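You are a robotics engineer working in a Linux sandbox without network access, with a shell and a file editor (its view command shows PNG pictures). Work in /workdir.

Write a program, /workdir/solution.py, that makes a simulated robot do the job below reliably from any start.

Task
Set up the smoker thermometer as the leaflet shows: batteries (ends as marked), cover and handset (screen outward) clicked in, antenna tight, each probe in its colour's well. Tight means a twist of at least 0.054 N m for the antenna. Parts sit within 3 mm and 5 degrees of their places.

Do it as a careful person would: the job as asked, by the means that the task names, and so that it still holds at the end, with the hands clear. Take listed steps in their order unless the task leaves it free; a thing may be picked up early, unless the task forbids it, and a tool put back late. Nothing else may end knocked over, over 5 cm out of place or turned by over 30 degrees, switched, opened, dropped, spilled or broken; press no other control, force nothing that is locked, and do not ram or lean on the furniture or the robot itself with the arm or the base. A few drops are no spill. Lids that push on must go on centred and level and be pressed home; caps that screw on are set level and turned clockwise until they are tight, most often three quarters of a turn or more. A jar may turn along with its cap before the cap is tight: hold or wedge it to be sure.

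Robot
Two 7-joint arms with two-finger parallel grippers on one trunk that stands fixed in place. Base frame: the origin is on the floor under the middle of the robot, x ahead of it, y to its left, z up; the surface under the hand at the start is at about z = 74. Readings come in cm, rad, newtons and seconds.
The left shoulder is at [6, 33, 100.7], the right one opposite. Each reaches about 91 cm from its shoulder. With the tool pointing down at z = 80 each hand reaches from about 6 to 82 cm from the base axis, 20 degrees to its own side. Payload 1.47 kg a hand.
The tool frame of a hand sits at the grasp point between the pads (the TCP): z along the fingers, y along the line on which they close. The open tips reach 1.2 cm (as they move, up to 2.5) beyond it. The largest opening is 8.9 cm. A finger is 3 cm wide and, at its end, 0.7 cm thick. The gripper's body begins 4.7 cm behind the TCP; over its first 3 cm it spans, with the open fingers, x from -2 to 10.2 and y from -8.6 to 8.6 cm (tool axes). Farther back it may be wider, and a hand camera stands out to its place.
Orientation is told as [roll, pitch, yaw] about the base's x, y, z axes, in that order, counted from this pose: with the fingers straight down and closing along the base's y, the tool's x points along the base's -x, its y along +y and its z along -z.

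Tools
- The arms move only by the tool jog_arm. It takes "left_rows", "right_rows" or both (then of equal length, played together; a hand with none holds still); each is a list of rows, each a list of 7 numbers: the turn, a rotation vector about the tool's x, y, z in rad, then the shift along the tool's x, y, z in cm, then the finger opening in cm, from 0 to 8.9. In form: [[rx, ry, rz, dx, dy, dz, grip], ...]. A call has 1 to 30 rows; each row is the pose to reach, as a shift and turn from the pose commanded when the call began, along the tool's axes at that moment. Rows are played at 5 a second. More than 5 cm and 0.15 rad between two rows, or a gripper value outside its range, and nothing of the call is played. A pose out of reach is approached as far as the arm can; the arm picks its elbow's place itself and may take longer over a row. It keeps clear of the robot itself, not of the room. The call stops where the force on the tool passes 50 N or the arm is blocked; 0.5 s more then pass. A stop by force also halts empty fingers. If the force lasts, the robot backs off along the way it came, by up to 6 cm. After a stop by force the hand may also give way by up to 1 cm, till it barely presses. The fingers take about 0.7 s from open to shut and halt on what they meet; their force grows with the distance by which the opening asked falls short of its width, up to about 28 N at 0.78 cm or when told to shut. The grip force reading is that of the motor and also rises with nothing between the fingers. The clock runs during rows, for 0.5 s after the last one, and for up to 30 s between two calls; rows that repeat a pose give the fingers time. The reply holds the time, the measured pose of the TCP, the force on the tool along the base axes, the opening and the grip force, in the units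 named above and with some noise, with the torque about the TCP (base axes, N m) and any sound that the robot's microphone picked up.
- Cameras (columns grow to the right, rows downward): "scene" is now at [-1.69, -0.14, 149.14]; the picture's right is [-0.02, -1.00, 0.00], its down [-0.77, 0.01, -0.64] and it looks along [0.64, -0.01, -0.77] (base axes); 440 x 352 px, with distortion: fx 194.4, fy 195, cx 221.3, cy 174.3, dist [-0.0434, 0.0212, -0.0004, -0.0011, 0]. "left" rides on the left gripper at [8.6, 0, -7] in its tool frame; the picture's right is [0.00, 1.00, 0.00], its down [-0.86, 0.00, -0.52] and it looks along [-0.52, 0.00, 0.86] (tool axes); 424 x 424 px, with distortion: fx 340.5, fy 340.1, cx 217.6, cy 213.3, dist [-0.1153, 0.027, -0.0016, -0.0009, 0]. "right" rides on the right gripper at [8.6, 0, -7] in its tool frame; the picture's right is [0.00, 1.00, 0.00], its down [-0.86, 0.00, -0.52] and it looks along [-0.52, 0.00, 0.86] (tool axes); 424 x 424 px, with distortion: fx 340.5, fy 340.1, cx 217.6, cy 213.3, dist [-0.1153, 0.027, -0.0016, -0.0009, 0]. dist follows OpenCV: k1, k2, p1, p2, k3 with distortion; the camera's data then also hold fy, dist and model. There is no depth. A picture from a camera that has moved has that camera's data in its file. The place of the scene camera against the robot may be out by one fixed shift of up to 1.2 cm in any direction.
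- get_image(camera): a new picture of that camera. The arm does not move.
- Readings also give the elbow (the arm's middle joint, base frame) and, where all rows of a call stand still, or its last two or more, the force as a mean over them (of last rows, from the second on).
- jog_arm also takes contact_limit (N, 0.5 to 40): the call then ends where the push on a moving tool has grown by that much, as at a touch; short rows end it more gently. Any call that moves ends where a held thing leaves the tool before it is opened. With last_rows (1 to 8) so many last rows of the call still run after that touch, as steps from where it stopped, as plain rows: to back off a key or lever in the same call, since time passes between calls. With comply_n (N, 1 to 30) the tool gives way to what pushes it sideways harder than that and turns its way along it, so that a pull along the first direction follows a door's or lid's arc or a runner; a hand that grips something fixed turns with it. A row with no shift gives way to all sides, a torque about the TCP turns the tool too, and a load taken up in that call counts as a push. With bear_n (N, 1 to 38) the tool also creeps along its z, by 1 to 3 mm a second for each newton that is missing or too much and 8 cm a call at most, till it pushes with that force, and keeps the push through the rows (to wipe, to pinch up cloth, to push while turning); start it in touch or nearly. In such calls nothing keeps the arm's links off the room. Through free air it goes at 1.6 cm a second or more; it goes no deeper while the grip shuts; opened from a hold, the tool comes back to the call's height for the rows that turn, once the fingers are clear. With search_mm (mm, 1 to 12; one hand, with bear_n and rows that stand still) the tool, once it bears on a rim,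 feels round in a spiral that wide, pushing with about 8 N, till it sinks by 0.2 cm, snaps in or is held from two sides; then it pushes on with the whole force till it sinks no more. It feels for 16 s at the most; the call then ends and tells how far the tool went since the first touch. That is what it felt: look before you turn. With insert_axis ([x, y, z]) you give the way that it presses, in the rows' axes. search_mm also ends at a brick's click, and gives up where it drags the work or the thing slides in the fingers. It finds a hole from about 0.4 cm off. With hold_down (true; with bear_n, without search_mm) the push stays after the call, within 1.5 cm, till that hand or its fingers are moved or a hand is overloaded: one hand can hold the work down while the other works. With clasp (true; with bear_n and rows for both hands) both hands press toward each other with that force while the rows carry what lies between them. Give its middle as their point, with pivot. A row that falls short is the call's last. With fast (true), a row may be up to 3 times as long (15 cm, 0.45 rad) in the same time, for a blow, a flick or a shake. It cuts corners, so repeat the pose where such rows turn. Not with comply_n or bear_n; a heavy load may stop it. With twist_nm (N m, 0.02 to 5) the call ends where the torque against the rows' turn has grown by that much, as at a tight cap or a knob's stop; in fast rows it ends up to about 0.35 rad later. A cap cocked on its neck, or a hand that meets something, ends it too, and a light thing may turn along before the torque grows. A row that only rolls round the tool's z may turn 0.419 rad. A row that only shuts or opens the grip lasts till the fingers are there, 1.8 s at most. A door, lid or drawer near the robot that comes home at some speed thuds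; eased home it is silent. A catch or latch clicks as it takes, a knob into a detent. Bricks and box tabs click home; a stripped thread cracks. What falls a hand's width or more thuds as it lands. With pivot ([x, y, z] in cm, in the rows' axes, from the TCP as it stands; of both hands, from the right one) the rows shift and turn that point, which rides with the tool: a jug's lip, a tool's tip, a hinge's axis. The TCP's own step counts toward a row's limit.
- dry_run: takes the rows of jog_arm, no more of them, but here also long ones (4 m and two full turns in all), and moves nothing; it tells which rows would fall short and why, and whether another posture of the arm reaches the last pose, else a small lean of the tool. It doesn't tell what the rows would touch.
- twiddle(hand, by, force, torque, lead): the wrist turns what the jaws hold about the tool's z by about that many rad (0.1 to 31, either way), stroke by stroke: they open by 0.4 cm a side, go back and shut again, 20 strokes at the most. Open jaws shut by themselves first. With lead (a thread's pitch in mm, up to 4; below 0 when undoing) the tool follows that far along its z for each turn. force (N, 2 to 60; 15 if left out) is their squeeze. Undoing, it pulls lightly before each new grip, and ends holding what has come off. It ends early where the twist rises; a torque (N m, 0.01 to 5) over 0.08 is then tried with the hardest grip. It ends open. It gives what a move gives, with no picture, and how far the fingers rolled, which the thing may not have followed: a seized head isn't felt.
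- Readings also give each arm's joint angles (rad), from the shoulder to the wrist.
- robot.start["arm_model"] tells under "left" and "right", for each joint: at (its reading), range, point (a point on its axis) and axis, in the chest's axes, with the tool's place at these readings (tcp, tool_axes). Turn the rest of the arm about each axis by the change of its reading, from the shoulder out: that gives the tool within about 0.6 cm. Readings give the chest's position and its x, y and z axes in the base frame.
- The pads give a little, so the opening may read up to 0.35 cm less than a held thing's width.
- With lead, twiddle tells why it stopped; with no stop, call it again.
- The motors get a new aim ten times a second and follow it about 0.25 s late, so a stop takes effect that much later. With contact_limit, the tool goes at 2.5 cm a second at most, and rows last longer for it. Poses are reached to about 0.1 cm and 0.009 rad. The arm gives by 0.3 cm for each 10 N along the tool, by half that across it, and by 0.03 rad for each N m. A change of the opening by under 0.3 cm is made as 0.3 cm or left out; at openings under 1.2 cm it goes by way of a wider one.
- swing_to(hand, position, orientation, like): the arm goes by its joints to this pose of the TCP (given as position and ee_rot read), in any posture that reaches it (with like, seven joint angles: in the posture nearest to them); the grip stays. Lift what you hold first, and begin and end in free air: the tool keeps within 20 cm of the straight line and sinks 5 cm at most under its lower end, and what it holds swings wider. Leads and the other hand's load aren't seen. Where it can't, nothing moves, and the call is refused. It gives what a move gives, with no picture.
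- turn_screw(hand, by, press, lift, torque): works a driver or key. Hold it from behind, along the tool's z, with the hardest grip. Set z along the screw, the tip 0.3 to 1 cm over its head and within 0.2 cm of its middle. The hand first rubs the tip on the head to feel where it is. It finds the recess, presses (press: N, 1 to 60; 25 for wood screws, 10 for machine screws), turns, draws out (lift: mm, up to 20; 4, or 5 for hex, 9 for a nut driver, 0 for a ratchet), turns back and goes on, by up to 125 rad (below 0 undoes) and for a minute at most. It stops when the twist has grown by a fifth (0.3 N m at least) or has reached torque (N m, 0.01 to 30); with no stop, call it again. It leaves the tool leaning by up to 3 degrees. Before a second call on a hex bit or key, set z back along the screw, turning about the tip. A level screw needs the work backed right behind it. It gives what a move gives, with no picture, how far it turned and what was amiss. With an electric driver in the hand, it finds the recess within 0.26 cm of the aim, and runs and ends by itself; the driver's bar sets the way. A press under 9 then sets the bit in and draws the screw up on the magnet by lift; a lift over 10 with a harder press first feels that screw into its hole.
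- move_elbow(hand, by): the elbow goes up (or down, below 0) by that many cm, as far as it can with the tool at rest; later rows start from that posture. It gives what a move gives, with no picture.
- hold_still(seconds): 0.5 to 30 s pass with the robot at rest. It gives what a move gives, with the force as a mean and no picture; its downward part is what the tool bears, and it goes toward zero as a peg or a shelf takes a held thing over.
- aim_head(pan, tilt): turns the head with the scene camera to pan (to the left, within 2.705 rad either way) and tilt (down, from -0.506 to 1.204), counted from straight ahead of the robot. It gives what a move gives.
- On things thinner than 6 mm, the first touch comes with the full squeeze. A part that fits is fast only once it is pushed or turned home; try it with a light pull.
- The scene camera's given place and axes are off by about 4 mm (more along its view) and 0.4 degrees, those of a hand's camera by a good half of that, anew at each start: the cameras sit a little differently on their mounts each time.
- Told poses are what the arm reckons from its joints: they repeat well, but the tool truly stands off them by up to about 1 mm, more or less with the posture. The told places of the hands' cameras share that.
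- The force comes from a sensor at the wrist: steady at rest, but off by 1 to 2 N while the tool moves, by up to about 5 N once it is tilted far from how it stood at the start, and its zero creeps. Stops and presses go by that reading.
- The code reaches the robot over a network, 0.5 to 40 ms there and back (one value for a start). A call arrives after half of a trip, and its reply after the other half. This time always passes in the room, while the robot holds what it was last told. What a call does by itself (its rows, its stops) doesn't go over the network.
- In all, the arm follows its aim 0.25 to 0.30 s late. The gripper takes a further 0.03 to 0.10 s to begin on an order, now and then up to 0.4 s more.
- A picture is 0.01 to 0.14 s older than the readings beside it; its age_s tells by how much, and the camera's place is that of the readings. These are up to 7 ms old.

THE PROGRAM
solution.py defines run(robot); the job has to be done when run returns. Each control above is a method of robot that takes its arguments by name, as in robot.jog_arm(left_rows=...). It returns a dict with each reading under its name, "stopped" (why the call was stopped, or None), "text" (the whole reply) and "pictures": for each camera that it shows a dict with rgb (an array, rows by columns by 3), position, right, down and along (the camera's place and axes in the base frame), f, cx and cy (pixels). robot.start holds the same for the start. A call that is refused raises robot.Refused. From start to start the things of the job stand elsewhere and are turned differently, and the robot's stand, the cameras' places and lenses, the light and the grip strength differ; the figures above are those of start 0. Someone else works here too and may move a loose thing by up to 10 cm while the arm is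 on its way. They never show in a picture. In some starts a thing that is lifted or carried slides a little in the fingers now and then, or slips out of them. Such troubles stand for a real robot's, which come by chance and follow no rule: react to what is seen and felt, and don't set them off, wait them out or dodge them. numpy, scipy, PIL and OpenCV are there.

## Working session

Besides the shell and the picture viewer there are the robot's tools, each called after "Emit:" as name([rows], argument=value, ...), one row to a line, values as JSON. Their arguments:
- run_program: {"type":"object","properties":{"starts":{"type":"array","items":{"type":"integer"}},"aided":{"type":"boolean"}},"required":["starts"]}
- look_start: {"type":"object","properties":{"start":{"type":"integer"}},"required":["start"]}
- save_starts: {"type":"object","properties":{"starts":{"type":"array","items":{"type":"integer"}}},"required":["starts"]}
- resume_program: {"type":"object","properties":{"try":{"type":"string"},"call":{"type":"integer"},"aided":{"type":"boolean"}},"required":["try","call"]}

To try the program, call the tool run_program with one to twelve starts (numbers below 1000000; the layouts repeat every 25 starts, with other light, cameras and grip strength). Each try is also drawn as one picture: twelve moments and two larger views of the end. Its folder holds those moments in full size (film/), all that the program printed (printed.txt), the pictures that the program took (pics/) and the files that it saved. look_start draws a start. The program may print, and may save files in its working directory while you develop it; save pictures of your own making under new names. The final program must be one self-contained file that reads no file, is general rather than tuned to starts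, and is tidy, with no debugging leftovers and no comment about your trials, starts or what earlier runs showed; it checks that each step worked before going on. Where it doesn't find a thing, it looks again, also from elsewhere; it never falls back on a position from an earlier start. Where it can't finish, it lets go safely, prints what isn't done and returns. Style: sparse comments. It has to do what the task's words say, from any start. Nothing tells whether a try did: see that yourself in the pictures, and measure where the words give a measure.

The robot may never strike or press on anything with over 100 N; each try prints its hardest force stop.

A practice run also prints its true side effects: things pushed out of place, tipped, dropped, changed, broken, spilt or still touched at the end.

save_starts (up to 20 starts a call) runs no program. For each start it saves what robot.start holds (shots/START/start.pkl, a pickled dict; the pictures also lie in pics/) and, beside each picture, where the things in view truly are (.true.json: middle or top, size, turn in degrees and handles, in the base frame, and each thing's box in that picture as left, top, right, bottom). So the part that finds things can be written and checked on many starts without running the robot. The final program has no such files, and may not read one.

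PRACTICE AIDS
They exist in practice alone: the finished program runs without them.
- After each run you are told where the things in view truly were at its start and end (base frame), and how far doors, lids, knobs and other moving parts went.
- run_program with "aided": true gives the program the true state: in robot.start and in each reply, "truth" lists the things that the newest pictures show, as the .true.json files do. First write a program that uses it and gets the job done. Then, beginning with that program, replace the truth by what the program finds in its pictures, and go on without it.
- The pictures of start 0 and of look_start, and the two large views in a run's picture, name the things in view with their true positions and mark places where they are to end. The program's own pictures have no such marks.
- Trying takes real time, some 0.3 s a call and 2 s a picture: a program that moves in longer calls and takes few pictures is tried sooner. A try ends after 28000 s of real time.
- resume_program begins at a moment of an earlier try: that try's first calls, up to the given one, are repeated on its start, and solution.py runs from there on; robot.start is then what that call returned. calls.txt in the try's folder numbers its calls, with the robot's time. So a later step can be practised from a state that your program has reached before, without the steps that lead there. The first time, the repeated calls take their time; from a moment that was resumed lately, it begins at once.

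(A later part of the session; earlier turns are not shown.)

```bash
cd /workdir && cat src/a_geometry.py src/b_models.py src/c_arm.py
```

```text
"""Sets up the smoker thermometer: batteries, cover, antenna, probes, handset.

Lengths are in cm. Poses are 4x4 matrices. The dock's and the board's frames have their origin on
the board's top under the dock's middle, x toward the well tower and y toward the battery bay.
"""
from collections import namedtuple
from functools import lru_cache
from itertools import product

import cv2
import numpy as np
from scipy.spatial.transform import Rotation

X, Y, Z = np.eye(3)
DOWN = np.diag([-1.0, 1.0, -1.0])
DEG = np.pi / 180
TABLE_Z = 74.0


class Trouble(Exception):
    """A step did not work."""


class Slipped(Trouble):
    """A held part left the fingers."""


class DockMoved(Trouble):
    """The dock has to be looked for anew."""


class Lost(Trouble):
    """A part was looked for everywhere in vain."""


# ---------------------------------------------------------------- geometry

def unit(v):
    return v / (np.linalg.norm(v, axis=-1, keepdims=True) + 1e-12)


def rot(v):
    return cv2.Rodrigues(np.asarray(v, float))[0]


def rotvec(R):
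    return Rotation.from_matrix(R[:3, :3]).as_rotvec()


def pose(R=np.eye(3), p=(0, 0, 0)):
    T = np.eye(4)
    T[:3, :3], T[:3, 3] = R, p
    return T


def shift(p):
    return pose(p=p)


def raised(T, height):
    return shift(height * Z) @ T


def turn(v):
    return pose(rot(v))


def inv(T):
    return pose(T[:3, :3].T, -T[:3, :3].T @ T[:3, 3])


def apply(T, P):
    return np.asarray(P, float) @ T[:3, :3].T + T[:3, 3]


def frame(x, z, p):
    """The pose at p with exactly this x axis and a z axis as near to z as can be."""
    x = unit(np.asarray(x, float))
    y = unit(np.cross(z, x))
    return pose(np.c_[x, y, np.cross(x, y)], p)


def pointing_down(yaw, pitch=0.0, roll=0.0):
    return rot(yaw * Z) @ rot(pitch * Y) @ rot(roll * X) @ DOWN


def roll_pitch_yaw(T):
    yaw = heading(T[:3, :3] @ DOWN)
    R = rot(-yaw * Z) @ T[:3, :3] @ DOWN
    return [float(a) for a in (np.arctan2(-R[1, 2], R[1, 1]), np.arctan2(-R[2, 0], R[0, 0]), yaw)]


def heading(T):
    return np.arctan2(T[1, 0], T[0, 0])


def angle_between(A, B):
    return np.arccos(np.clip((np.trace(A[:3, :3].T @ B[:3, :3]) - 1) / 2, -1, 1))


def distance(A, B):
    return np.linalg.norm(A[:3, 3] - B[:3, 3])


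def lean(T):
    """How far a tool leans from pointing straight down."""
    return np.arccos(np.clip(-T[2, 2], -1, 1))


def boxes(*spans):
    """Boxes from (x0, x1, y0, y1, z0, z1); each is held as three axes, a middle and half sizes."""
    S = np.array(spans, float).reshape(-1, 3, 2)
    axes = np.broadcast_to(np.eye(3), (len(S), 3, 3))
    return np.concatenate([axes, S.mean(2)[:, None], abs(np.diff(S))[:, None, :, 0] / 2], 1)


def moved(T, B):
    out = B.copy()
    out[:, :4] = B[:, :4] @ T[:3, :3].T
    out[:, 3] += T[:3, 3]
    return out


def grown(B, margin):
    out = B.copy()
    out[:, 4] += margin
    return out


def corners(B):
    signs = np.array(list(product((-1, 1), repeat=3)))
    return B[:, None, 3] + (signs * B[:, None, 4]) @ B[:, :3]


def gap(A, B, far=4.0):
    """A lower bound on the distance between two sets of boxes, below 0 where they overlap."""
    d = B[None, :, 3] - A[:, None, 3]
    reach_a, reach_b = (abs(S[:, :3] * S[:, 4, :, None]).sum(1) for S in (A, B))
    i, j = np.nonzero((abs(d) - reach_a[:, None] - reach_b[None]).max(2) < far)
    if not len(i):
        return far
    a, b = A[i], B[j]
    crossed = unit(np.cross(a[:, :3, None], b[:, None, :3]).reshape(-1, 9, 3) + 1e-6 * Z)
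    axes = np.concatenate([a[:, :3], b[:, :3], crossed], 1)
    apart = abs(axes @ d[i, j][:, :, None])
    for s in (a, b):
        apart -= abs(axes @ s[:, :3].transpose(0, 2, 1)) @ s[:, 4, :, None]
    return min(far, apart.max(1).min())


def ray_hits(origins, directions, B):
    """How far each ray runs till it enters each box and till it leaves it."""
    o = np.einsum('bij,nbj->nbi', B[:, :3], np.atleast_2d(origins)[:, None] - B[:, 3])
    d = np.einsum('bij,nj->nbi', B[:, :3], np.atleast_2d(directions))
    d = np.where(abs(d) < 1e-9, 1e-9, d)
    a, b = (-B[:, 4] - o) / d, (B[:, 4] - o) / d
    return np.minimum(a, b).max(2), np.maximum(a, b).min(2)


def hidden(P, eye, B):
    P = np.atleast_2d(P)
    enter, leave = ray_hits(P, unit(eye - P), B)
    way = np.linalg.norm(eye - P, axis=1)[:, None]
    return ((leave > np.maximum(enter, 0) + 0.08) & (enter < way)).any(1)


# ---------------------------------------------------------------- shapes

OPEN = 8.9


def tip_reach(width):
    """How far the fingertips stand beyond the TCP."""
    return np.sqrt(5.5 ** 2 - (width / 2 - 0.9) ** 2) - 3.0


@lru_cache(256)
def gripper(wide, narrow=None):
    """Boxes round the gripper while its opening goes from wide to narrow."""
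    narrow = wide if narrow is None else narrow
    tip, back = tip_reach(narrow), tip_reach(wide)
    spans = [(-2, 3.2, -5.3, 5.3, -7.7, -4.7), (-3.8, 3.8, -5.3, 5.3, -15, -7.7), (-4.3, 4.3, -4.3, 4.3, -22, -15),
             (7.5, 11.4, -1.6, 1.6, -9.8, -6.1), (3.2, 9, -1.2, 1.2, -12.5, -8), (-5.7, -3.2, -1.8, 1.8, -11.7, -7.8)]
    for s in (-1, 1):
        inner, outer = s * narrow / 2, s * wide / 2
        spans += [(-1.5, 1.5, inner, outer + s * 0.7, back - 1.2, tip),
                  (-1.5, 1.5, inner, outer + s * 1.3, back - 4.3, tip - 1.2),
                  (-1, 1, inner, outer + s * 3, back - 6, tip - 4.3),
                  (-0.8, 0.8, inner, s * (5.5 + 0.4 * wide), -8, -3.3)]
    return boxes(*spans)


BOARD_THICKNESS = 1.2
DECK, TOWER_TOP = 2.8, 10.5
SLOTS, BAY_Y, BAY_FLOOR = (2.7, -2.7, 0.0), 4.5, 1.2
WELLS = {colour: np.array([4.3, -1.45 - 2.9 * i, TOWER_TOP])
         for i, colour in enumerate(('red', 'yellow', 'green', 'blue'))}
STUD = np.array([4.0, 9.8, DECK])
POCKET = np.array([-3.0, -5.85, DECK])

DOCK_BASE = boxes((-6, 6, -11.5, 1.9, 0, DECK), (-6, 6, 7.15, 11.5, 0, DECK), (-6, -4.6, 1.9, 7.15, 0, DECK),
                  (4.6, 6, 1.9, 7.15, 0, DECK), (-6, 6, 1.9, 7.15, 0, BAY_FLOOR))
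DOCK_TOP = boxes((2.58, 6, -11.5, -0.05, DECK, TOWER_TOP), (-4.38, -1.65, -9.1, -2.6, DECK, 4.33),
                 (3.75, 4.25, 9.55, 10.05, DECK, 3.7))
TOWER_MARKS = boxes((2.5, 6, -11.5, 0, 8.3, TOWER_TOP))
FLOORS = boxes((-12, 12, -31, 31, -BOARD_THICKNESS, 0), (-150, 150, -150, 150, -20, -BOARD_THICKNESS))
WALLS = boxes((-150, 150, 65, 150, -20, 150), (38, 150, -150, 150, -20, 150), (17, 150, -150, 150, 70, 150))
FIXTURES = boxes((3.1, 5.9, -30.2, -14.9, 0, 9.15), (6.7, 10.3, 15.7, 19.3, 0, 1.3),
                 (-5.5, -4.7, -24, -18, 0, 1), (-8.3, -7.5, -24, -18, 0, 1),
                 *[(x - 1.1, x + 1.1, y - 0.22, y + 0.22, 0, 1.3) for x in (-7.1, -2.1, 2.9) for y in (15.6, 19.4)])

# The leaflet's frame lies under its ridge; its printed side faces -x.
LEAFLET_FACE = frame([0, -1, 0], [-26.5, 0, 9.65], [-4.825, 0, 13.25])
LEAFLET = np.vstack([moved(LEAFLET_FACE, boxes((-21, 21, -14.1, 14.1, -6, 0))), boxes((0, 9.65, -21, 21, 0, 26.5))])

# Where to look for loose parts, and where to lay one down, in the board's frame.
AREAS = [(-3, 25), (11, 10), (-4, -23), (-14, 2), (-20, 26), (-20, -26), (14, 32), (12, -14), (0, 46), (0, -46),
         (-28, 0)]
RESTING_PLACES = [(-20, y) for y in (0, 8, -8, 16, -16, 24, -24)]

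# Directions in RGB along which a piece stands out from its surroundings.
TONES = {'dark': (-1, -1, -1), 'black': (-1, -0.4, 0), 'light': (1, 1, 1), 'paper': (0, 0.3, 1),
         'red': (1, -0.6, -0.4), 'yellow': (0.15, 0.4, -1), 'green': (-0.6, 1, -0.4), 'blue': (-0.7, -0.1, 1),
         'orange': (0.6, -1, 0.3), 'any': (0, 0, 0)}
# Ranges of hue, saturation and value.
SHADES = {'red': [((-15, 0.42, 50), (10, 1, 999))], 'orange': [((10, 0.5, 45), (24.5, 1, 999))],
          'yellow': [((39, 0.62, 70), (70, 1, 999))], 'green': [((90, 0.25, 25), (170, 1, 999))],
          'blue': [((200, 0.35, 45), (245, 1, 999))], 'paper': [((-30, 0, 90), (330, 0.3, 999))],
          'dark': [((-30, 0, 0), (330, 0.36, 85)), ((-30, 0, 0), (330, 1, 42))]}

Piece = namedtuple('Piece', 'points tone normal mute spacing')
Band = namedtuple('Band', 'radius z0 z1 tone')
Body = namedtuple('Body', 'pieces blocks')


def solid(points, tone, mute=None, spacing=6):
    """A convex piece; edges between muted points are left out."""
    points = np.array(points, float).reshape(-1, 3)
    return Piece(points, tone, None, mute(points) if mute else np.zeros(len(points), bool), spacing)


def block(span, tone, mute=None, spacing=6):
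    return solid(corners(boxes(span)), tone, mute, spacing)


def patch(points, tone, normal=Z):
    return solid(points, tone)._replace(normal=normal)


def ring(radius, middle, n=24):
    angles = np.arange(n) * 2 * np.pi / n
    return middle + radius * np.c_[np.cos(angles), np.sin(angles), 0 * angles]


def lathe(*profile):
    return np.vstack([ring(radius, z * Z) for radius, z in profile])


def chamfered(B, by):
    return np.vstack([corners(grown(B, -inset))[0] for inset in by * (1 - np.eye(3))])


def oblong(x0, x1, y0, y1, z):
    return [(x, y, z) for x in (x0, x1) for y in (y0, y1)]


def dock_body(bay_open=True):
    pieces = [block((-6, 6, -11.5, 11.5, 0.3, DECK), 'dark', lambda P: P[:, 2] < 1, 12),
              block((2.58, 6, -11.5, -0.05, DECK, TOWER_TOP), 'dark', None, 12)]
    for colour, well in WELLS.items():
        square = [(2.58, well[1] + y, z) for y in (-0.93, 0.93) for z in (8.49, 10.16)]
        pieces += [patch(ring(1.26, well), colour), patch(square, colour, -X)]
    if bay_open:
        pieces += [patch(oblong(x - 0.53, x + 0.53, 2.8, 6.3, BAY_FLOOR), 'light') for x in SLOTS]
        pieces.append(patch(oblong(-4.6, 4.6, 1.9, 7.15, DECK), 'dark'))
    return Body(pieces, np.vstack([DOCK_BASE, DOCK_TOP]))


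def fingers(width):
    return grown(gripper(width)[6:], 0.2)


# ---------------------------------------------------------------- arms

class Chain:
    """Kinematics of one arm."""

    def __init__(self, model, chest):
        self.rest = np.array(model['at'])
        self.low, self.high = np.array(model['range']).T + [[0.02], [-0.02]]
        self.points = apply(chest, model['point'])
        self.axes = unit(np.array(model['axis']) @ chest[:3, :3].T)
        axes = Rotation.from_matrix(np.array(model['tool_axes']).T).as_matrix()
        self.tool = chest @ pose(axes, model['tcp'])
        shoulder, elbow, wrist = self.points[[0, 3, 5]]
        self.shoulder = shoulder
        self.length = np.linalg.norm(elbow - shoulder) + np.linalg.norm(wrist - elbow)
        offset = apply(inv(self.tool), wrist)
        self.wrist_back, self.wrist_out = -offset[2], np.hypot(*offset[:2])

    def forward(self, q):
        R, p = np.eye(3), np.zeros(3)
        axes, points = np.empty((2, 7, 3))
        for i in range(7):
            axes[i], points[i] = R @ self.axes[i], R @ self.points[i] + p
            R = R @ rot(self.axes[i] * (q[i] - self.rest[i]))
            p = points[i] - R @ self.points[i]
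        T = pose(R, p) @ self.tool
        return T, np.vstack([np.cross(axes, T[:3, 3] - points).T, 20 * axes.T]), points

    def inverse(self, q, goal, steps=25):
        for _ in range(steps):
            T, J, _ = self.forward(q)
            miss = np.r_[goal[:3, 3] - T[:3, 3], 20 * rotvec(goal @ inv(T))]
            if np.linalg.norm(miss) < 0.02:
                break
            dq = J.T @ np.linalg.solve(J @ J.T + 0.5 * np.eye(6), miss)
            q = np.clip(q + dq * min(1, 0.5 / abs(dq).max()), self.low, self.high)
        return q, np.linalg.norm(miss)

    def slack(self, T):
        """How much farther the arm could stretch with the tool at T."""
        d = apply(inv(T), self.shoulder)
        return self.length - np.hypot(np.hypot(*d[:2]) - self.wrist_out, d[2] + self.wrist_back)

    def guess(self, T):
        d = T[:3, 3] - 20 * T[:3, 2] - self.shoulder
        bearing = np.arctan2(d[1], d[0])
        x = rot(np.cross(T[:3, 2], -Z)) @ T[:3, 0]
        roll = (np.arctan2(x[1], x[0]) - bearing + np.pi) % (2 * np.pi) - np.pi
        sense = np.sign(self.axes[0, 2])
        return np.array([bearing * sense, 0.3, 0, 1.5, 0, 1.2, -roll * sense])

    def posture(self, T):
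        """Joint angles for T with the elbow up, or None."""
        if self.slack(T) < 0.8:
            return None
        seed = self.guess(T)
        for roll in (seed[6], -seed[6] if abs(seed[6]) > 2 else 0):
            q = self.inverse(np.r_[seed[:6], np.clip(roll, -2.7, 2.7)], T)[0]
            for _ in range(4):
                idle = np.linalg.svd(self.forward(q)[1])[2][-1]
                if abs(idle[2]) > 0.15 and abs(q[2]) > 0.02:
                    q = self.inverse(q - idle * np.clip(q[2] / idle[2], -0.4, 0.4), T)[0]
            q, miss = self.inverse(q, T)
            if miss < 0.1:
                return q
        return None

    def links(self, q):
        """Boxes round the forearm and the wrist."""
        points = self.forward(q)[2]
        out = []
        for a, b in ((points[3], points[5]), (points[5], points[6])):
            span = boxes((-4, np.linalg.norm(b - a) + 4, -5, 5, -5, 5))
            out.append(moved(frame(b - a, Z + 0.01 * X, a), span))
        return np.vstack(out)


class Arm:
    def __init__(self, bot, side):
        self.bot, self.side = bot, side
        start = bot.last
        chest = pose(np.array(start['chest axes']).T, start['chest position'])
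        self.chain = Chain(start['arm_model'][side], chest)
        self.aim = self.pose
        self.grip = OPEN
        self.part = self.gripped = self.gripped_width = None
        self.camera = inv(self.pose) @ camera_pose(start['pictures'][side])
        self.gains = np.ones(3)
        self.home = pose(pointing_down(np.pi), self.chain.shoulder + [24, 0.24 * self.chain.shoulder[1], 8])

    def read(self, name):
        return np.array(self.bot.last[f'{self.side}_{name}'], float)

    @property
    def pose(self):
        roll, pitch, yaw = self.read('ee_rot')
        return pose(pointing_down(yaw, pitch, roll), self.read('position'))

    @property
    def width(self):
        return float(self.read('grip_width'))

    @property
    def joints(self):
        return self.read('joint angles')

    def solids(self, T):
        load = moved(self.part.held, self.part.shape) if self.part else boxes()
        return moved(T, np.vstack([gripper(round(self.width, 1)), load]))

    def command(self, name, **arguments):
        reply = self.bot.call(name, **arguments)
        if self.part and reply['stopped'] and 'as was asked' not in reply['stopped']:
            self.bot.call('hold_still', seconds=0.5)
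        if self.part and abs(self.width - self.gripped) > 0.5:
            self.aim = self.pose
            raise Slipped(f'the {self.part.name} slipped')
        return reply

    def play(self, poses, **options):
        """Runs through the poses; tells whether it got to the end."""
        for k in range(0, len(poses), 30):
            batch, origin = poses[k:k + 30], self.aim
            rows = [[*rotvec(T), *T[:3, 3], self.grip] for T in inv(origin) @ np.array(batch)]
            reply = self.command('jog_arm', **{f'{self.side}_rows': np.array(rows).tolist()}, **options)
            self.aim = batch[-1]
            if reply['stopped']:
                way, now = self.aim[:3, 3] - origin[:3, 3], self.pose
                if 'contact_limit' in options and angle_between(origin, self.aim) < 0.01:
                    along = unit(way) * (unit(way) @ (now[:3, 3] - origin[:3, 3]))
                    self.aim = shift(along) @ origin
                else:
                    self.aim = now
                return False
        return True

    def line(self, goal, step=2.5, rest=0, **options):
        start = self.aim
        way, spin = goal[:3, 3] - start[:3, 3], rotvec(goal @ inv(start))
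        n = int(max(1, np.ceil(np.linalg.norm(way) / step), np.ceil(np.linalg.norm(spin) / 0.12)))
        poses = [pose(rot(spin * u) @ start[:3, :3], start[:3, 3] + way * u) for u in np.arange(1, n + 1) / n]
        return self.play(poses + [goal] * rest, **options)

    def exactly(self, goal):
        """The aim that brings the tool to a near goal, given how far it stands off its present aim."""
        return goal @ inv(self.pose) @ self.aim

    def step(self, way, **options):
        return self.line(shift(way) @ self.aim, **options)

    def touch(self, goal, force=2.5, step=0.2):
        """Moves to the goal unless it meets something, twice at the same place; tells whether it did."""
        met = None
        for _ in range(4):
            if self.line(goal, step, contact_limit=force):
                return False
            if met is not None and distance(met, self.pose) < 0.15:
                break
            met = self.pose
        return True

    def lower(self, depth):
        """Goes down, slowly at both ends, till it meets something; tells whether it did."""
        stages = [(1.4, 0.2), (depth - 2.6, 0.45), (1.2, 0.2)] if depth > 3.5 else [(depth, 0.2)]
        return any(self.touch(raised(self.aim, -way), 2.5 if step < 0.3 else 3.5, step) for way, step in stages)

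    def back_off(self, way=4.5):
        self.line(self.aim @ shift(-way * Z), step=1.2)

    def set_grip(self, width):
        if width != self.grip:
            self.grip = width
            self.play([self.aim])

    def press(self, force, depth):
        """Pushes down, yielding sideways, till a click, that force or that depth; tells whether it clicked."""
        start, zero = self.aim, self.read('force')
        outward = unit((start[:3, 3] - self.chain.shoulder) * [1, 1, 0])
        offset, clicks = np.zeros(3), self.bot.clicks
        for _ in range(14):
            felt = self.read('force') - zero
            if felt[2] > force - 1 or start[2, 3] - self.pose[2, 3] > depth or self.bot.clicks > clicks:
                break
            more = min(force - felt[2] + 0.5, 6 if felt[2] > 1.5 else 4)
            offset += [0.03 * felt[0], 0.03 * felt[1], -0.07 * more]
            # The arm's give carries the tool outward under load.
            creep = 0.026 * (max(felt[2], 0) + (more if felt[2] > 1.5 else more / 2))
            self.play([shift(offset - creep * outward) @ start] * 3)
        self.line(pose(start[:3, :3], self.pose[:3, 3]), rest=1)
        return self.bot.clicks > clicks

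    def feel_round(self):
        """Bears lightly on a rim and circles till the held part sinks in."""
        self.command('jog_arm', **{f'{self.side}_rows': [[0, 0, 0, 0, 0, 0, self.grip]] * 2}, bear_n=4, search_mm=4,
                     insert_axis=(-self.aim[2, :3]).tolist())
        self.aim = pose(self.aim[:3, :3], self.pose[:3, 3])

    def joint_path(self, q0, q1):
        n = int(max(2, np.ceil(abs(q1 - q0)[:6].max() / 0.05), np.ceil(abs(q1 - q0)[6] / 0.1)))
        return q0 + (q1 - q0) * np.linspace(0, 1, n + 1)[:, None]

    def clearance(self, qs, obstacles):
        return min(gap(np.vstack([self.solids(self.chain.forward(q)[0]), self.chain.links(q)]), obstacles)
                   for q in qs)

    def swing(self, goal, q):
        try:
            reply = self.command('swing_to', hand=self.side, position=goal[:3, 3].tolist(),
                                 orientation=roll_pitch_yaw(goal), like=q.tolist())
        except self.bot.robot.Refused:
            return False
        self.aim = self.pose if reply['stopped'] else goal
        return not reply['stopped']

    def above(self, T, rise, level):
        """T raised, drawn in as far as the reach needs, and with the tool upright if level."""
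        R = T[:3, :3]
        if level:
            tilt = np.cross(R[:, 2], -Z)
            R = rot(unit(tilt) * np.arccos(np.clip(-R[2, 2], -1, 1))) @ R
        out = pose(R, T[:3, 3] + rise * Z)
        inward = unit((self.chain.shoulder - T[:3, 3]) * [1, 1, 0])
        for _ in range(30):
            if self.chain.slack(out) > 1.5:
                break
            out = shift(inward) @ out
        return out

    def travel(self, goal):
        """Goes to the goal through free air."""
        self.bot.make_room(self)
        if distance(goal, self.aim) < 2.5 and angle_between(goal, self.aim) < 0.15:
            self.line(self.exactly(goal), step=0.8, rest=1)
            return
        obstacles = self.bot.obstacles(self)
        q_goal = self.chain.posture(goal)
        if q_goal is None:
            raise Trouble('a pose is out of reach')
        routes = [(0, 0, False), (0, 5, False), (5, 0, False), (5, 5, False), (11, 11, False),
                  (4, 4, True), (11, 11, True), (20, 20, True)]
        for leave, arrive, level in routes:
            stops = [self.above(T, rise, level) for T, rise in ((self.aim, leave), (goal, arrive)) if rise]
            qs = [self.joints] + [self.chain.posture(T) for T in stops] + [q_goal]
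            if leave and not level:
                qs[1] = self.chain.inverse(self.joints, stops[0])[0]
            if any(q is None for q in qs):
                continue
            need = min(2.0, self.clearance([qs[0], qs[-1]], obstacles) - 0.3)
            if any(self.clearance(self.joint_path(a, b), obstacles) < need for a, b in zip(qs, qs[1:])):
                continue
            if all(self.swing(T, q) for T, q in zip(stops + [goal], qs[1:])):
                return
        raise Trouble('found no free way for the arm')

    def picture(self):
        data = self.bot.robot.get_image(camera=self.side)['pictures'][self.side]
        return View(data, self)
```

```bash
cd /workdir && cat src/d_vision.py src/e_parts.py
```

```text
# ---------------------------------------------------------------- pictures

def camera_pose(data):
    axes = Rotation.from_matrix(np.c_[data['right'], data['down'], data['along']]).as_matrix()
    return pose(axes, data['position'])


class View:
    """A picture from a hand's camera."""

    def __init__(self, data, arm):
        self.arm, self.width, self.tool = arm, arm.width, arm.pose
        self.raw = cv2.GaussianBlur(np.asarray(data['rgb'], np.float32), (0, 0), 0.6)
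        self.size = np.array(self.raw.shape[1::-1])
        self.focal = np.array([data['f'], data.get('fy', data['f'])], float)
        self.centre = np.array([data['cx'], data['cy']], float)
        self.dist = np.array(data.get('dist', np.zeros(5)), float)

    @property
    def pose(self):
        return self.tool @ self.arm.camera

    @property
    def rgb(self):
        return self.raw * self.arm.gains.astype(np.float32)

    def pixels(self, Q):
        """Pixels of points in the camera's frame."""
        xy = np.clip(Q[..., :2] / np.maximum(Q[..., 2:], 0.1), -1.3, 1.3)
        k1, k2, p1, p2, k3 = self.dist
        r2 = (xy ** 2).sum(-1, keepdims=True)
        bent = xy * (1 + r2 * (k1 + r2 * (k2 + r2 * k3)) + 2 * (xy @ [p2, p1])[..., None]) + r2 * [p2, p1]
        return self.centre + self.focal * bent

    def project(self, P):
        return self.pixels(apply(inv(self.pose), P))

    def within(self, uv, margin=4):
        return ((uv >= margin) & (uv < self.size - 1 - margin)).all(-1)

    def rays(self, uv):
        K = np.array([[self.focal[0], 0, self.centre[0]], [0, self.focal[1], self.centre[1]], [0, 0, 1]])
        xy = cv2.undistortPoints(np.asarray(uv, float).reshape(-1, 1, 2), K, self.dist)[:, 0]
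        return unit(np.c_[xy, np.ones(len(xy))] @ self.pose[:3, :3].T)

    def at_height(self, uv, z):
        eye, rays = self.pose[:3, 3], self.rays(uv)
        return eye + rays * ((z - eye[2]) / np.minimum(rays[:, 2], -0.05))[:, None]

    def sees(self, P, blocks):
        blocks = np.vstack([blocks, moved(self.tool, fingers(self.width))])
        return self.within(self.project(P)) & ~hidden(P, self.pose[:3, 3], blocks)

    def colours(self, P):
        return sample(self.rgb, self.project(P))

    def mask(self, tone):
        hsv = cv2.cvtColor(self.rgb, cv2.COLOR_RGB2HSV)
        hsv[..., 0] = (hsv[..., 0] + 30) % 360 - 30
        return np.any([cv2.inRange(hsv, np.float32(low), np.float32(high)) for low, high in SHADES[tone]], 0)

    def shows(self, mask, P):
        return sample(mask.astype(np.float32), self.project(P))

    def hull(self, P):
        """The mask of the pixels that a convex thing covers."""
        mask = np.zeros(self.raw.shape[:2], np.uint8)
        Q = apply(inv(self.pose), P)
        Q = Q[Q[:, 2] > 1]
        if len(Q) > 2:
            cv2.fillConvexPoly(mask, cv2.convexHull(np.round(self.pixels(Q)).astype(np.int32)), 1)
        return mask.view(bool)

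    def paint(self, B, grow=2):
        """The same for boxes, together with the fingers."""
        grid = np.array(list(product(np.linspace(-1, 1, 6), repeat=3)))
        B = np.vstack([B, moved(self.tool, fingers(self.width))])
        mask = np.any([self.hull(b[3] + (grid * b[4]) @ b[:3]) for b in B], 0)
        return cv2.dilate(mask.view(np.uint8), np.ones((2 * grow + 1,) * 2, np.uint8)) > 0


def filled(mask):
    out = mask.astype(np.uint8)
    cv2.drawContours(out, cv2.findContours(out, cv2.RETR_EXTERNAL, cv2.CHAIN_APPROX_SIMPLE)[0], -1, 1, -1)
    return out > 0


def blobs(mask, least):
    """The patches of a mask, each as its own mask, its middle and its area."""
    mask = cv2.morphologyEx(filled(mask).view(np.uint8), cv2.MORPH_OPEN, np.ones((3, 3), np.uint8))
    _, labels, stats, middles = cv2.connectedComponentsWithStats(mask)
    return [(labels == i, middles[i], stats[i, 4]) for i in np.argsort(-stats[:, 4]) if i and stats[i, 4] >= least]


def crossing(eyes, rays):
    """The point nearest to the rays, and how far they miss it."""
    across = [np.eye(3) - np.outer(ray, ray) for ray in rays]
    point = np.linalg.lstsq(np.vstack(across), np.concatenate([A @ e for A, e in zip(across, eyes)]), rcond=None)[0]
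    return point, max(np.linalg.norm(A @ (point - e)) for A, e in zip(across, eyes))


def sample(image, uv):
    uv = np.asarray(uv, np.float32)
    flat = uv.reshape(-1, uv.shape[-2], 2)
    out = cv2.remap(image, flat, None, cv2.INTER_LINEAR, borderMode=cv2.BORDER_REPLICATE)
    return out.reshape(uv.shape[:-1] + image.shape[2:])


# ---------------------------------------------------------------- fitting shapes to edges

def hull_edges(piece, C, focal):
    """Points on the outline of a convex piece with their tangents and outward directions."""
    Q = apply(C, piece.points)
    if Q[:, 2].min() < 1.5:
        return None
    flat = Q[:, :2] / Q[:, 2:] * focal
    a = cv2.convexHull(flat.astype(np.float32), returnPoints=False)[:, 0]
    b = np.roll(a, -1)
    side = flat[b] - flat[a]
    length = np.linalg.norm(side, axis=1) + 1e-9
    ends = np.cumsum(length)
    n = int(np.clip(ends[-1] / piece.spacing, 10, 300))
    s = (np.arange(n) + 0.5) / n * ends[-1]
    before, k, after = (np.searchsorted(ends, (s + d) % ends[-1]) for d in (-2, 0, 2))
    keep = (unit(side[before]) * unit(side[after])).sum(1) > 0.7
    keep &= ~(piece.mute[a[k]] & piece.mute[b[k]])
    k, u = k[keep], 1 - ((ends[k] - s) / length[k])[keep]
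    near, far = (1 - u) / Q[a[k], 2], u / Q[b[k], 2]
    tangent = piece.points[b[k]] - piece.points[a[k]]
    P = piece.points[a[k]] + tangent * (far / (near + far))[:, None]
    return np.stack([P, unit(tangent), unit(P - piece.points.mean(0))], 1), flat[a]


def band_edges(band, eye):
    """The same for the side of a cylinder round the z axis."""
    mid, half = np.arctan2(eye[1], eye[0]), np.arccos(min(band.radius / np.hypot(*eye[:2]), 1))
    rows = []
    for angle in (mid - half, mid + half):
        out = np.array([np.cos(angle), np.sin(angle), 0])
        rows += [(band.radius * out + z * Z, Z, out) for z in np.linspace(band.z0 + 0.3, band.z1 - 0.3, 10)]
    for angle in mid + half * np.linspace(-0.45, 0.45, 5):
        out = np.array([np.cos(angle), np.sin(angle), 0])
        rows += [(band.radius * out + z * Z, np.cross(Z, out), s * Z) for z, s in ((band.z0, -1), (band.z1, 1))]
    return np.array(rows)


def outline(view, body, C, blocks):
    """The visible edge points of a body at C in the camera's frame, each with its piece's tone."""
    eye, edges, rings = inv(C)[:3, 3], [], []
    for piece in body.pieces:
        if isinstance(piece, Band):
            edges.append((piece, band_edges(piece, eye)))
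        elif piece.normal is None or unit(eye - piece.points.mean(0)) @ piece.normal > 0.3:
            found = hull_edges(piece, C, view.focal)
            if found:
                edges.append((piece, found[0]))
                if piece.normal is None:
                    rings.append((piece, found[1]))
    rows = [np.zeros((0, 4, 3))]
    for piece, E in edges:
        Q = apply(C, E[:, 0])
        keep = view.within(view.pixels(Q))
        for other, ring in rings:
            if other is not piece and getattr(piece, 'normal', 0) is None and other.tone == piece.tone:
                side = unit(np.roll(ring, -1, 0) - ring)
                d = (Q[:, :2] / Q[:, 2:] * view.focal)[:, None] - ring
                keep &= (side[:, 0] * d[..., 1] - side[:, 1] * d[..., 0]).min(1) < -2
        tone = np.broadcast_to(unit(np.array(TONES[piece.tone], float)), (len(E), 1, 3))
        rows.append(np.concatenate([E, tone], 1)[keep])
    E = np.concatenate(rows)
    return E[~hidden(E[:, 0], eye, np.vstack([body.blocks, moved(inv(C), blocks)]))] if len(E) else E


def steps(view, image, E, C, reach):
    """The edge points' pixels and normals, and the step in colour at each distance s along the normals."""
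    uv, along, out = (view.pixels(apply(C, E[:, 0] + 0.01 * d)) for d in (0, E[:, 1], E[:, 2]))
    tangent = unit(along - uv)
    normal = tangent[:, ::-1] * [1, -1]
    normal *= np.sign((normal * (out - uv)).sum(1))[:, None]
    s = np.arange(-reach - 1, reach + 1.01, 0.5)
    line = uv[:, None] + s[:, None] * normal[:, None]
    profile = sum(sample(image, line + k * tangent[:, None]) for k in (-1.5, 0, 1.5)) / 3
    drop = profile[:, :-2] - profile[:, 2:]
    drop = (drop[:, :-2] + 2 * drop[:, 1:-1] + drop[:, 2:]) / 4
    drop = np.where(E[:, 3].any(1)[:, None], (drop * E[:, None, 3]).sum(2), np.linalg.norm(drop, axis=2))
    return uv, normal, s[2:-2], drop


def trace(view, image, E, C, reach):
    """Looks across each edge point for the step in colour: its pixel, the normal and the strength."""
    uv, normal, s, drop = steps(view, image, E, C, reach)
    i = np.argmax((drop * (1 - 0.4 * (s / reach) ** 2))[:, 1:-1], 1) + 1
    k = np.arange(len(i))
    i = np.clip(i - 1 + np.argmax([drop[k, i + d] for d in (-1, 0, 1)], 0), 1, len(s) - 2)
    a, b, c = (drop[k, i + d] for d in (-1, 0, 1))
    offset = s[i] + 0.25 * (a - c) / np.minimum(a - 2 * b + c, -1e-6)
    found = (b >= a) & (b >= c) & (b > 3)
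    return uv + np.where(found, offset, 0)[:, None] * normal, normal, np.minimum(b / 12, 1) * found


def align(targets, place, spread, reaches):
    """Finds the parameters x for which the bodies' outlines lie on the pictures' edges.

    A target is a view, a body and what may hide it; place(x) gives each body in its camera's frame.
    Returns x and, for each target, how many points were looked for and how many were met."""
    spread = np.asarray(spread, float)
    x = np.zeros(len(spread))
    images = [view.rgb for view, _, _ in targets]
    covers = [moved(inv(view.pose), blocks) for view, _, blocks in targets]
    for reach in reaches:
        marks = []
        for (view, body, _), image, blocks, C in zip(targets, images, covers, place(x)):
            E = outline(view, body, C, blocks)
            marks.append((view, E[:, 0], *trace(view, image, E, C, reach)) if len(E) else None)
        if not any(marks):
            return x, np.zeros((len(targets), 2))

        def misses(x):
            return np.concatenate([((m[0].pixels(apply(C, m[1])) - m[2]) * m[3]).sum(1)
                                   for m, C in zip(marks, place(x)) if m])

        strength = np.concatenate([m[4] for m in marks if m])
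        r = misses(x)
        J = np.stack([(misses(x + 1e-3 * d) - r) / 1e-3 for d in np.diag(spread)], 1)
        y = np.zeros(len(x))
        for scale in np.geomspace(reach / 2, max(reach / 6, 0.45), 6):
            w = strength / (1 + ((r + J @ y) / scale) ** 2)
            y = np.linalg.solve(J.T @ (J * w[:, None]) + np.eye(len(x)), -J.T @ (w * r) - x / spread)
        x = x + y * spread
    met = iter((abs(r + J @ y) < 1.1) & (strength > 0))
    return x, np.array([(len(m[1]), sum(next(met) for _ in m[1])) if m else (0, 0) for m in marks], float)


def nudged(T, x, pivot):
    return pivot @ pose(rot(x[3:6]), x[:3]) @ inv(pivot) @ T


def fit(views, body, T, spread, blocks, reaches=(8, 5, 3, 2), pivot=None):
    """Refines a body's pose. The spread tells how far it may shift and turn in the pivot's frame."""
    pivot = shift(T[:3, 3]) if pivot is None else pivot
    targets = [(v, body, np.vstack([blocks, moved(v.tool, fingers(v.width))])) for v in views]
    cameras = [inv(v.pose) for v in views]
    x, counts = align(targets, lambda x: [C @ nudged(T, x, pivot) for C in cameras], spread, reaches)
    return nudged(T, x, pivot), counts


def agreement(counts, least=12):
    """The share of the outline that was met."""
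    looked, met = np.reshape(counts, (-1, 2)).sum(0)
    return met / max(looked, least)


# ---------------------------------------------------------------- parts

Grasp = namedtuple('Grasp', 'tool width opening cost')
NEUTRAL, ORANGE = (0.3, 0.33, 0.37), (0.63, 0.27, 0.1)


def spins(step):
    return [turn(a * DEG * Z) for a in range(0, 360, step)]


def pinch(tip, direction, closing, width, spare, cost):
    """The grasp that has the middle of the fingertips at tip."""
    tool = frame(np.cross(closing, direction), direction, tip - tip_reach(width) * direction)
    return Grasp(tool, width, min(width + spare, OPEN), cost)


def end_grasps(width, heights, spare):
    """Grasps from the upper end of a rod; the fingers' lowest corner comes to one of the heights."""
    return [pinch((z + 1.5 * np.sin(tilt * DEG)) * Z, rot(tilt * DEG * Y) @ -Z, side * Y, width, spare,
                  tilt / 25 + rank / 2)
            for rank, z in enumerate(heights) for tilt in (0, 8, 16, 24, 32) for side in (1, -1)]


def cross_grasps(width, z0, z1, tilts, spares, depth=0.42):
    """Grasps across the stretch of a rod from z0 to z1."""
    out, line = [], np.outer(np.arange(z0, z1, 0.05), Z)
    for tilt, offset, side, spare in product(tilts, np.arange(-7, 8) * 0.4, (1, -1), spares):
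        direction = rot(tilt * DEG * Y) @ -X
        tip = ((z0 + z1) / 2 + offset) * Z - (depth - 1.5 * abs(np.sin(tilt * DEG))) * X
        grasp = pinch(tip, direction, side * Y, width, spare, 0)
        Q = apply(inv(grasp.tool), line)
        pinched = line[(abs(Q[:, 0]) < 1.5) & (Q[:, 2] < tip_reach(width)), 2]
        if len(pinched) > 16:
            cost = abs(pinched.mean() - (z0 + z1) / 2) / 2 + 30 / len(pinched) + 0.5 * (spare < max(spares))
            out.append(grasp._replace(cost=cost + 8 * (0.42 - depth)))
    return out


def length_grasps(length):
    """Grasps of a lying rod by its two ends."""
    return [pinch(-depth * X + offset * Y, -X, side * Z, length, spare, 4 + abs(offset) + (spare < 1.5) - 5 * depth)
            for depth, offset, side, spare in product((0.45, 0.3, 0.15), (0, 0.5, -0.5, 1, -1), (1, -1), (1.6, 0.8))]


def box_grasps(middle, half, costs, bite, tilts, spares, overhang=0.1):
    """Grasps of a box; costs holds the pairs of an approach direction and a closing axis."""
    out = []
    for (straight, closing), cost in costs.items():
        straight, closing = np.array(straight), np.array(closing)
        across = np.cross(straight, closing)
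        depth, length, width = (half @ abs(a) for a in (straight, across, 2 * closing))
        room = int(max(length - 1.5 + overhang, 0) / 0.8)
        for k, tilt, side, spare in product(range(-room, room + 1), tilts, (1, -1), spares):
            reach = min(bite - depth, depth - 0.3 - 1.5 * abs(np.sin(tilt * DEG)))
            direction = rot(tilt * DEG * closing) @ straight
            tip = middle + reach * straight + 0.8 * k * across
            if length < 1.5:
                tip = tip + 0.5 * bite * np.tan(tilt * DEG) * np.cross(closing, straight)
            out.append(pinch(tip, direction, side * closing, width, spare,
                             cost + abs(k) / 2 + abs(tilt) / 25 + 0.5 * (spare < max(spares))))
    return out


class Part:
    """A loose part.

    core: the corners of the piece by whose tone it is found; shape: boxes round it; rests: the ways
    it may lie, the safest first; flip_axes: half turns that leave the core as it is; marks: points,
    with the way they face and their colour, that tell those flips apart; turns: turns about z that
    change nothing; seat: its place in the dock's frame; entry and rim: its height over the seat when
    it has gone in freely and when it has missed; play: how far it may be off and still go in."""
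    turns, marks, round, large, snug, proof = [np.eye(4)], [], False, False, False, 0.6

    def __init__(self, name, seat, lead):
        self.name, self.seat, self.lead = name, seat, np.array(lead, float)
        self.place = self.holder = self.held = self.source = None
        self.guesses, self.views, self.failed, self.done = [], [], [], False
        self.middle = (self.core.min(0) + self.core.max(0)) / 2
        self.flips = [shift(self.middle) @ turn(np.pi * axis) @ shift(-self.middle) for axis in self.flip_axes]

    @property
    def pose(self):
        return self.holder.aim @ self.held if self.holder else self.place

    def facing(self, T):
        """The way that the side faces from which the part has to be seen, if there is one."""
        return None

    def levelled(self, T):
        """The same pose, for a round part with its y axis level."""
        if not self.round:
            return T
        y = np.cross(Z, T[:3, 2]) if abs(T[2, 2]) < 0.995 else Y
        return frame(np.cross(y, T[:3, 2]), T[:3, 2], T[:3, 3])


class Battery(Part):
    """Its z axis points to the white plus end."""
    tone, round, turns, flip_axes = 'green', True, spins(5), [0 * Y, Y]
    core = lathe((0.7, -2.5), (0.7, 1.0))
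    shape = boxes((-0.7, 0.7, -0.7, 0.7, -2.5, 2.5))
    body = Body([Band(0.7, -2.5, 1.0, 'green'), Band(0.7, 1.0, 2.45, 'any')], boxes())
    marks = [(p, unit(p * [1, 1, 0]), NEUTRAL) for p in lathe((0.7, 1.4), (0.7, 1.7), (0.7, 2.0))]
    rests = [rot(90 * DEG * Y)]
    grasps = (cross_grasps(1.4, -2.4, 2.4, (0, 8, -8, 18, -18, 30, -30, 45, -45), (1.5, 0.6))
              + cross_grasps(1.4, -2.4, 2.4, (0, 12, -12), (0.9,), 0.24) + length_grasps(5.0))
    entry, rim, play = 0.55, 1.5, 0.14


class Cover(Part):
    """Its x axis is the long one and its tab points along z."""
    tone, large, turns, flip_axes = 'dark', True, [np.eye(4), turn(np.pi * Z)], [0 * X, X]
    shape = boxes((-5, 5, -3, 3, -0.1, 0.1), (-1.7, 1.7, -0.7, 0.7, 0.1, 1.4),
                  (4.2, 4.55, -2.55, 2.55, -0.8, -0.1), (-4.55, -4.2, -2.55, 2.55, -0.8, -0.1))
    core = corners(shape)[0]
    body = Body([solid(P, 'any' if i == 1 else 'dark') for i, P in enumerate(corners(shape))], shape)
    rests = [np.eye(3), rot(25 * DEG * X), rot(-25 * DEG * X)]
    grasps = (box_grasps(0.75 * Z, shape[1, 4], {((0, 0, -1), (0, 1, 0)): 0, ((0, 0, -1), (1, 0, 0)): 1},
                         1.0, (0, 8, -8, 16, -16), (2.4, 1.2))
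              + box_grasps(0 * Z, np.array([4, 3, 1.0]), {((0, 0, 1), (0, 1, 0)): 2}, 1.4, (0,), (2.4,)))
    entry, rim, play, snug = 0.13, 0.72, 0.2, True


class Antenna(Part):
    """Its origin is at the threaded end."""
    tone, round, turns, flip_axes = 'dark', True, spins(10), [0 * Y, Y]
    core = lathe((0.63, 0), (0.63, 7.8))
    shape = boxes((-0.9, 0.9, -0.9, 0.9, 0, 2.3), (-0.63, 0.63, -0.63, 0.63, 2.3, 7.8))
    body = Body([solid(lathe((0.9, 0), (0.9, 2.2), (0.63, 2.7)), 'dark', None, 4),
                 solid(lathe((0.63, 2.2), (0.63, 7.2), (0.4, 7.8)), 'dark', None, 4)], boxes())
    rests = [rot(93 * DEG * Y), np.eye(3)]
    grasps = end_grasps(1.27, (4.4, 3.2), 2.2) + cross_grasps(1.27, 2.8, 7.2, (-30, -45, -60), (1.5,))
    entry, rim, play, snug = 0.5, 0.9, 0.2, True


class Probe(Part):
    """Its origin is at the needle's point."""
    round, turns, flip_axes = True, spins(10), [0 * Y, Y]
    core = lathe((0.45, 8.8), (0.75, 9.0), (0.75, 11.7), (0.5, 12.1))
    shape = boxes((-0.75, 0.75, -0.75, 0.75, 8.8, 12.1), (-0.2, 0.2, -0.2, 0.2, 0, 8.8))
    rests = [rot(86 * DEG * Y), np.eye(3)]
    grasps = end_grasps(1.5, (9.4,), 1.2) + cross_grasps(1.5, 9, 11.7, (0, -15, -30, -45), (1.5,))
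    entry, rim, play, proof = 0.0, 8.8, 0.3, 0.3

    def __init__(self, colour):
        super().__init__(f'{colour} probe', shift(WELLS[colour] - 8.8 * Z), (4.5, -22.5, 10.8))
        self.tone = colour
        self.guesses = [shift([4.5, -16.5 - 4 * k, 0.4]) for k in range(4)]
        needle = solid(lathe((0.02, 0), (0.2, 0.8), (0.2, 8.8)), 'any', lambda P: P[:, 2] > 8, 4)
        self.body = Body([solid(self.core, colour, None, 4), needle], boxes((-0.55, 0.55, -0.55, 0.55, 9, 11.7)))


class Handset(Part):
    """Its screen faces -x and lies toward +z, above the buttons."""
    tone, large, flip_axes = 'orange', True, [0 * X, X, Y, Z]
    shape = boxes((-0.9, 0.9, -2.8, 2.8, -3.9, 3.9))
    core = chamfered(shape, 0.2)
    body = Body([solid(core, 'orange')], boxes())
    marks = [(np.array([x, y, z]), np.sign(x) * X, NEUTRAL if x < 0 < z else ORANGE)
             for x in (-0.9, 0.9) for y in (-0.8, 0.8) for z in (-2.2, -1.9, 1.9, 2.2)]
    rests = [rot(90 * DEG * Y), np.eye(3), rot(90 * DEG * X)]
    grasps = box_grasps(0 * Z, shape[0, 4], {
        (tuple(s * d), tuple(c)): cost for s in (1, -1) for d, c, cost in (
            (X, Y, 0), (Z, Y, 0), (X, Z, 1.5), (Z, X, 1), (Y, X, 1))}, 1.7, (0, 12, -12, 24, -24), (2.2, 1.0))
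    grasps += box_grasps(0 * Z, shape[0, 4], {((s, 0, 0), (0, 1, 0)): 3 for s in (1, -1)}, 1.1, (0, 12, -12), (0.8,), 1.7)
    entry, rim, play, snug = 0.1, 1.5, 0.2, True

    def facing(self, T):
        return -T[:3, 0]
```

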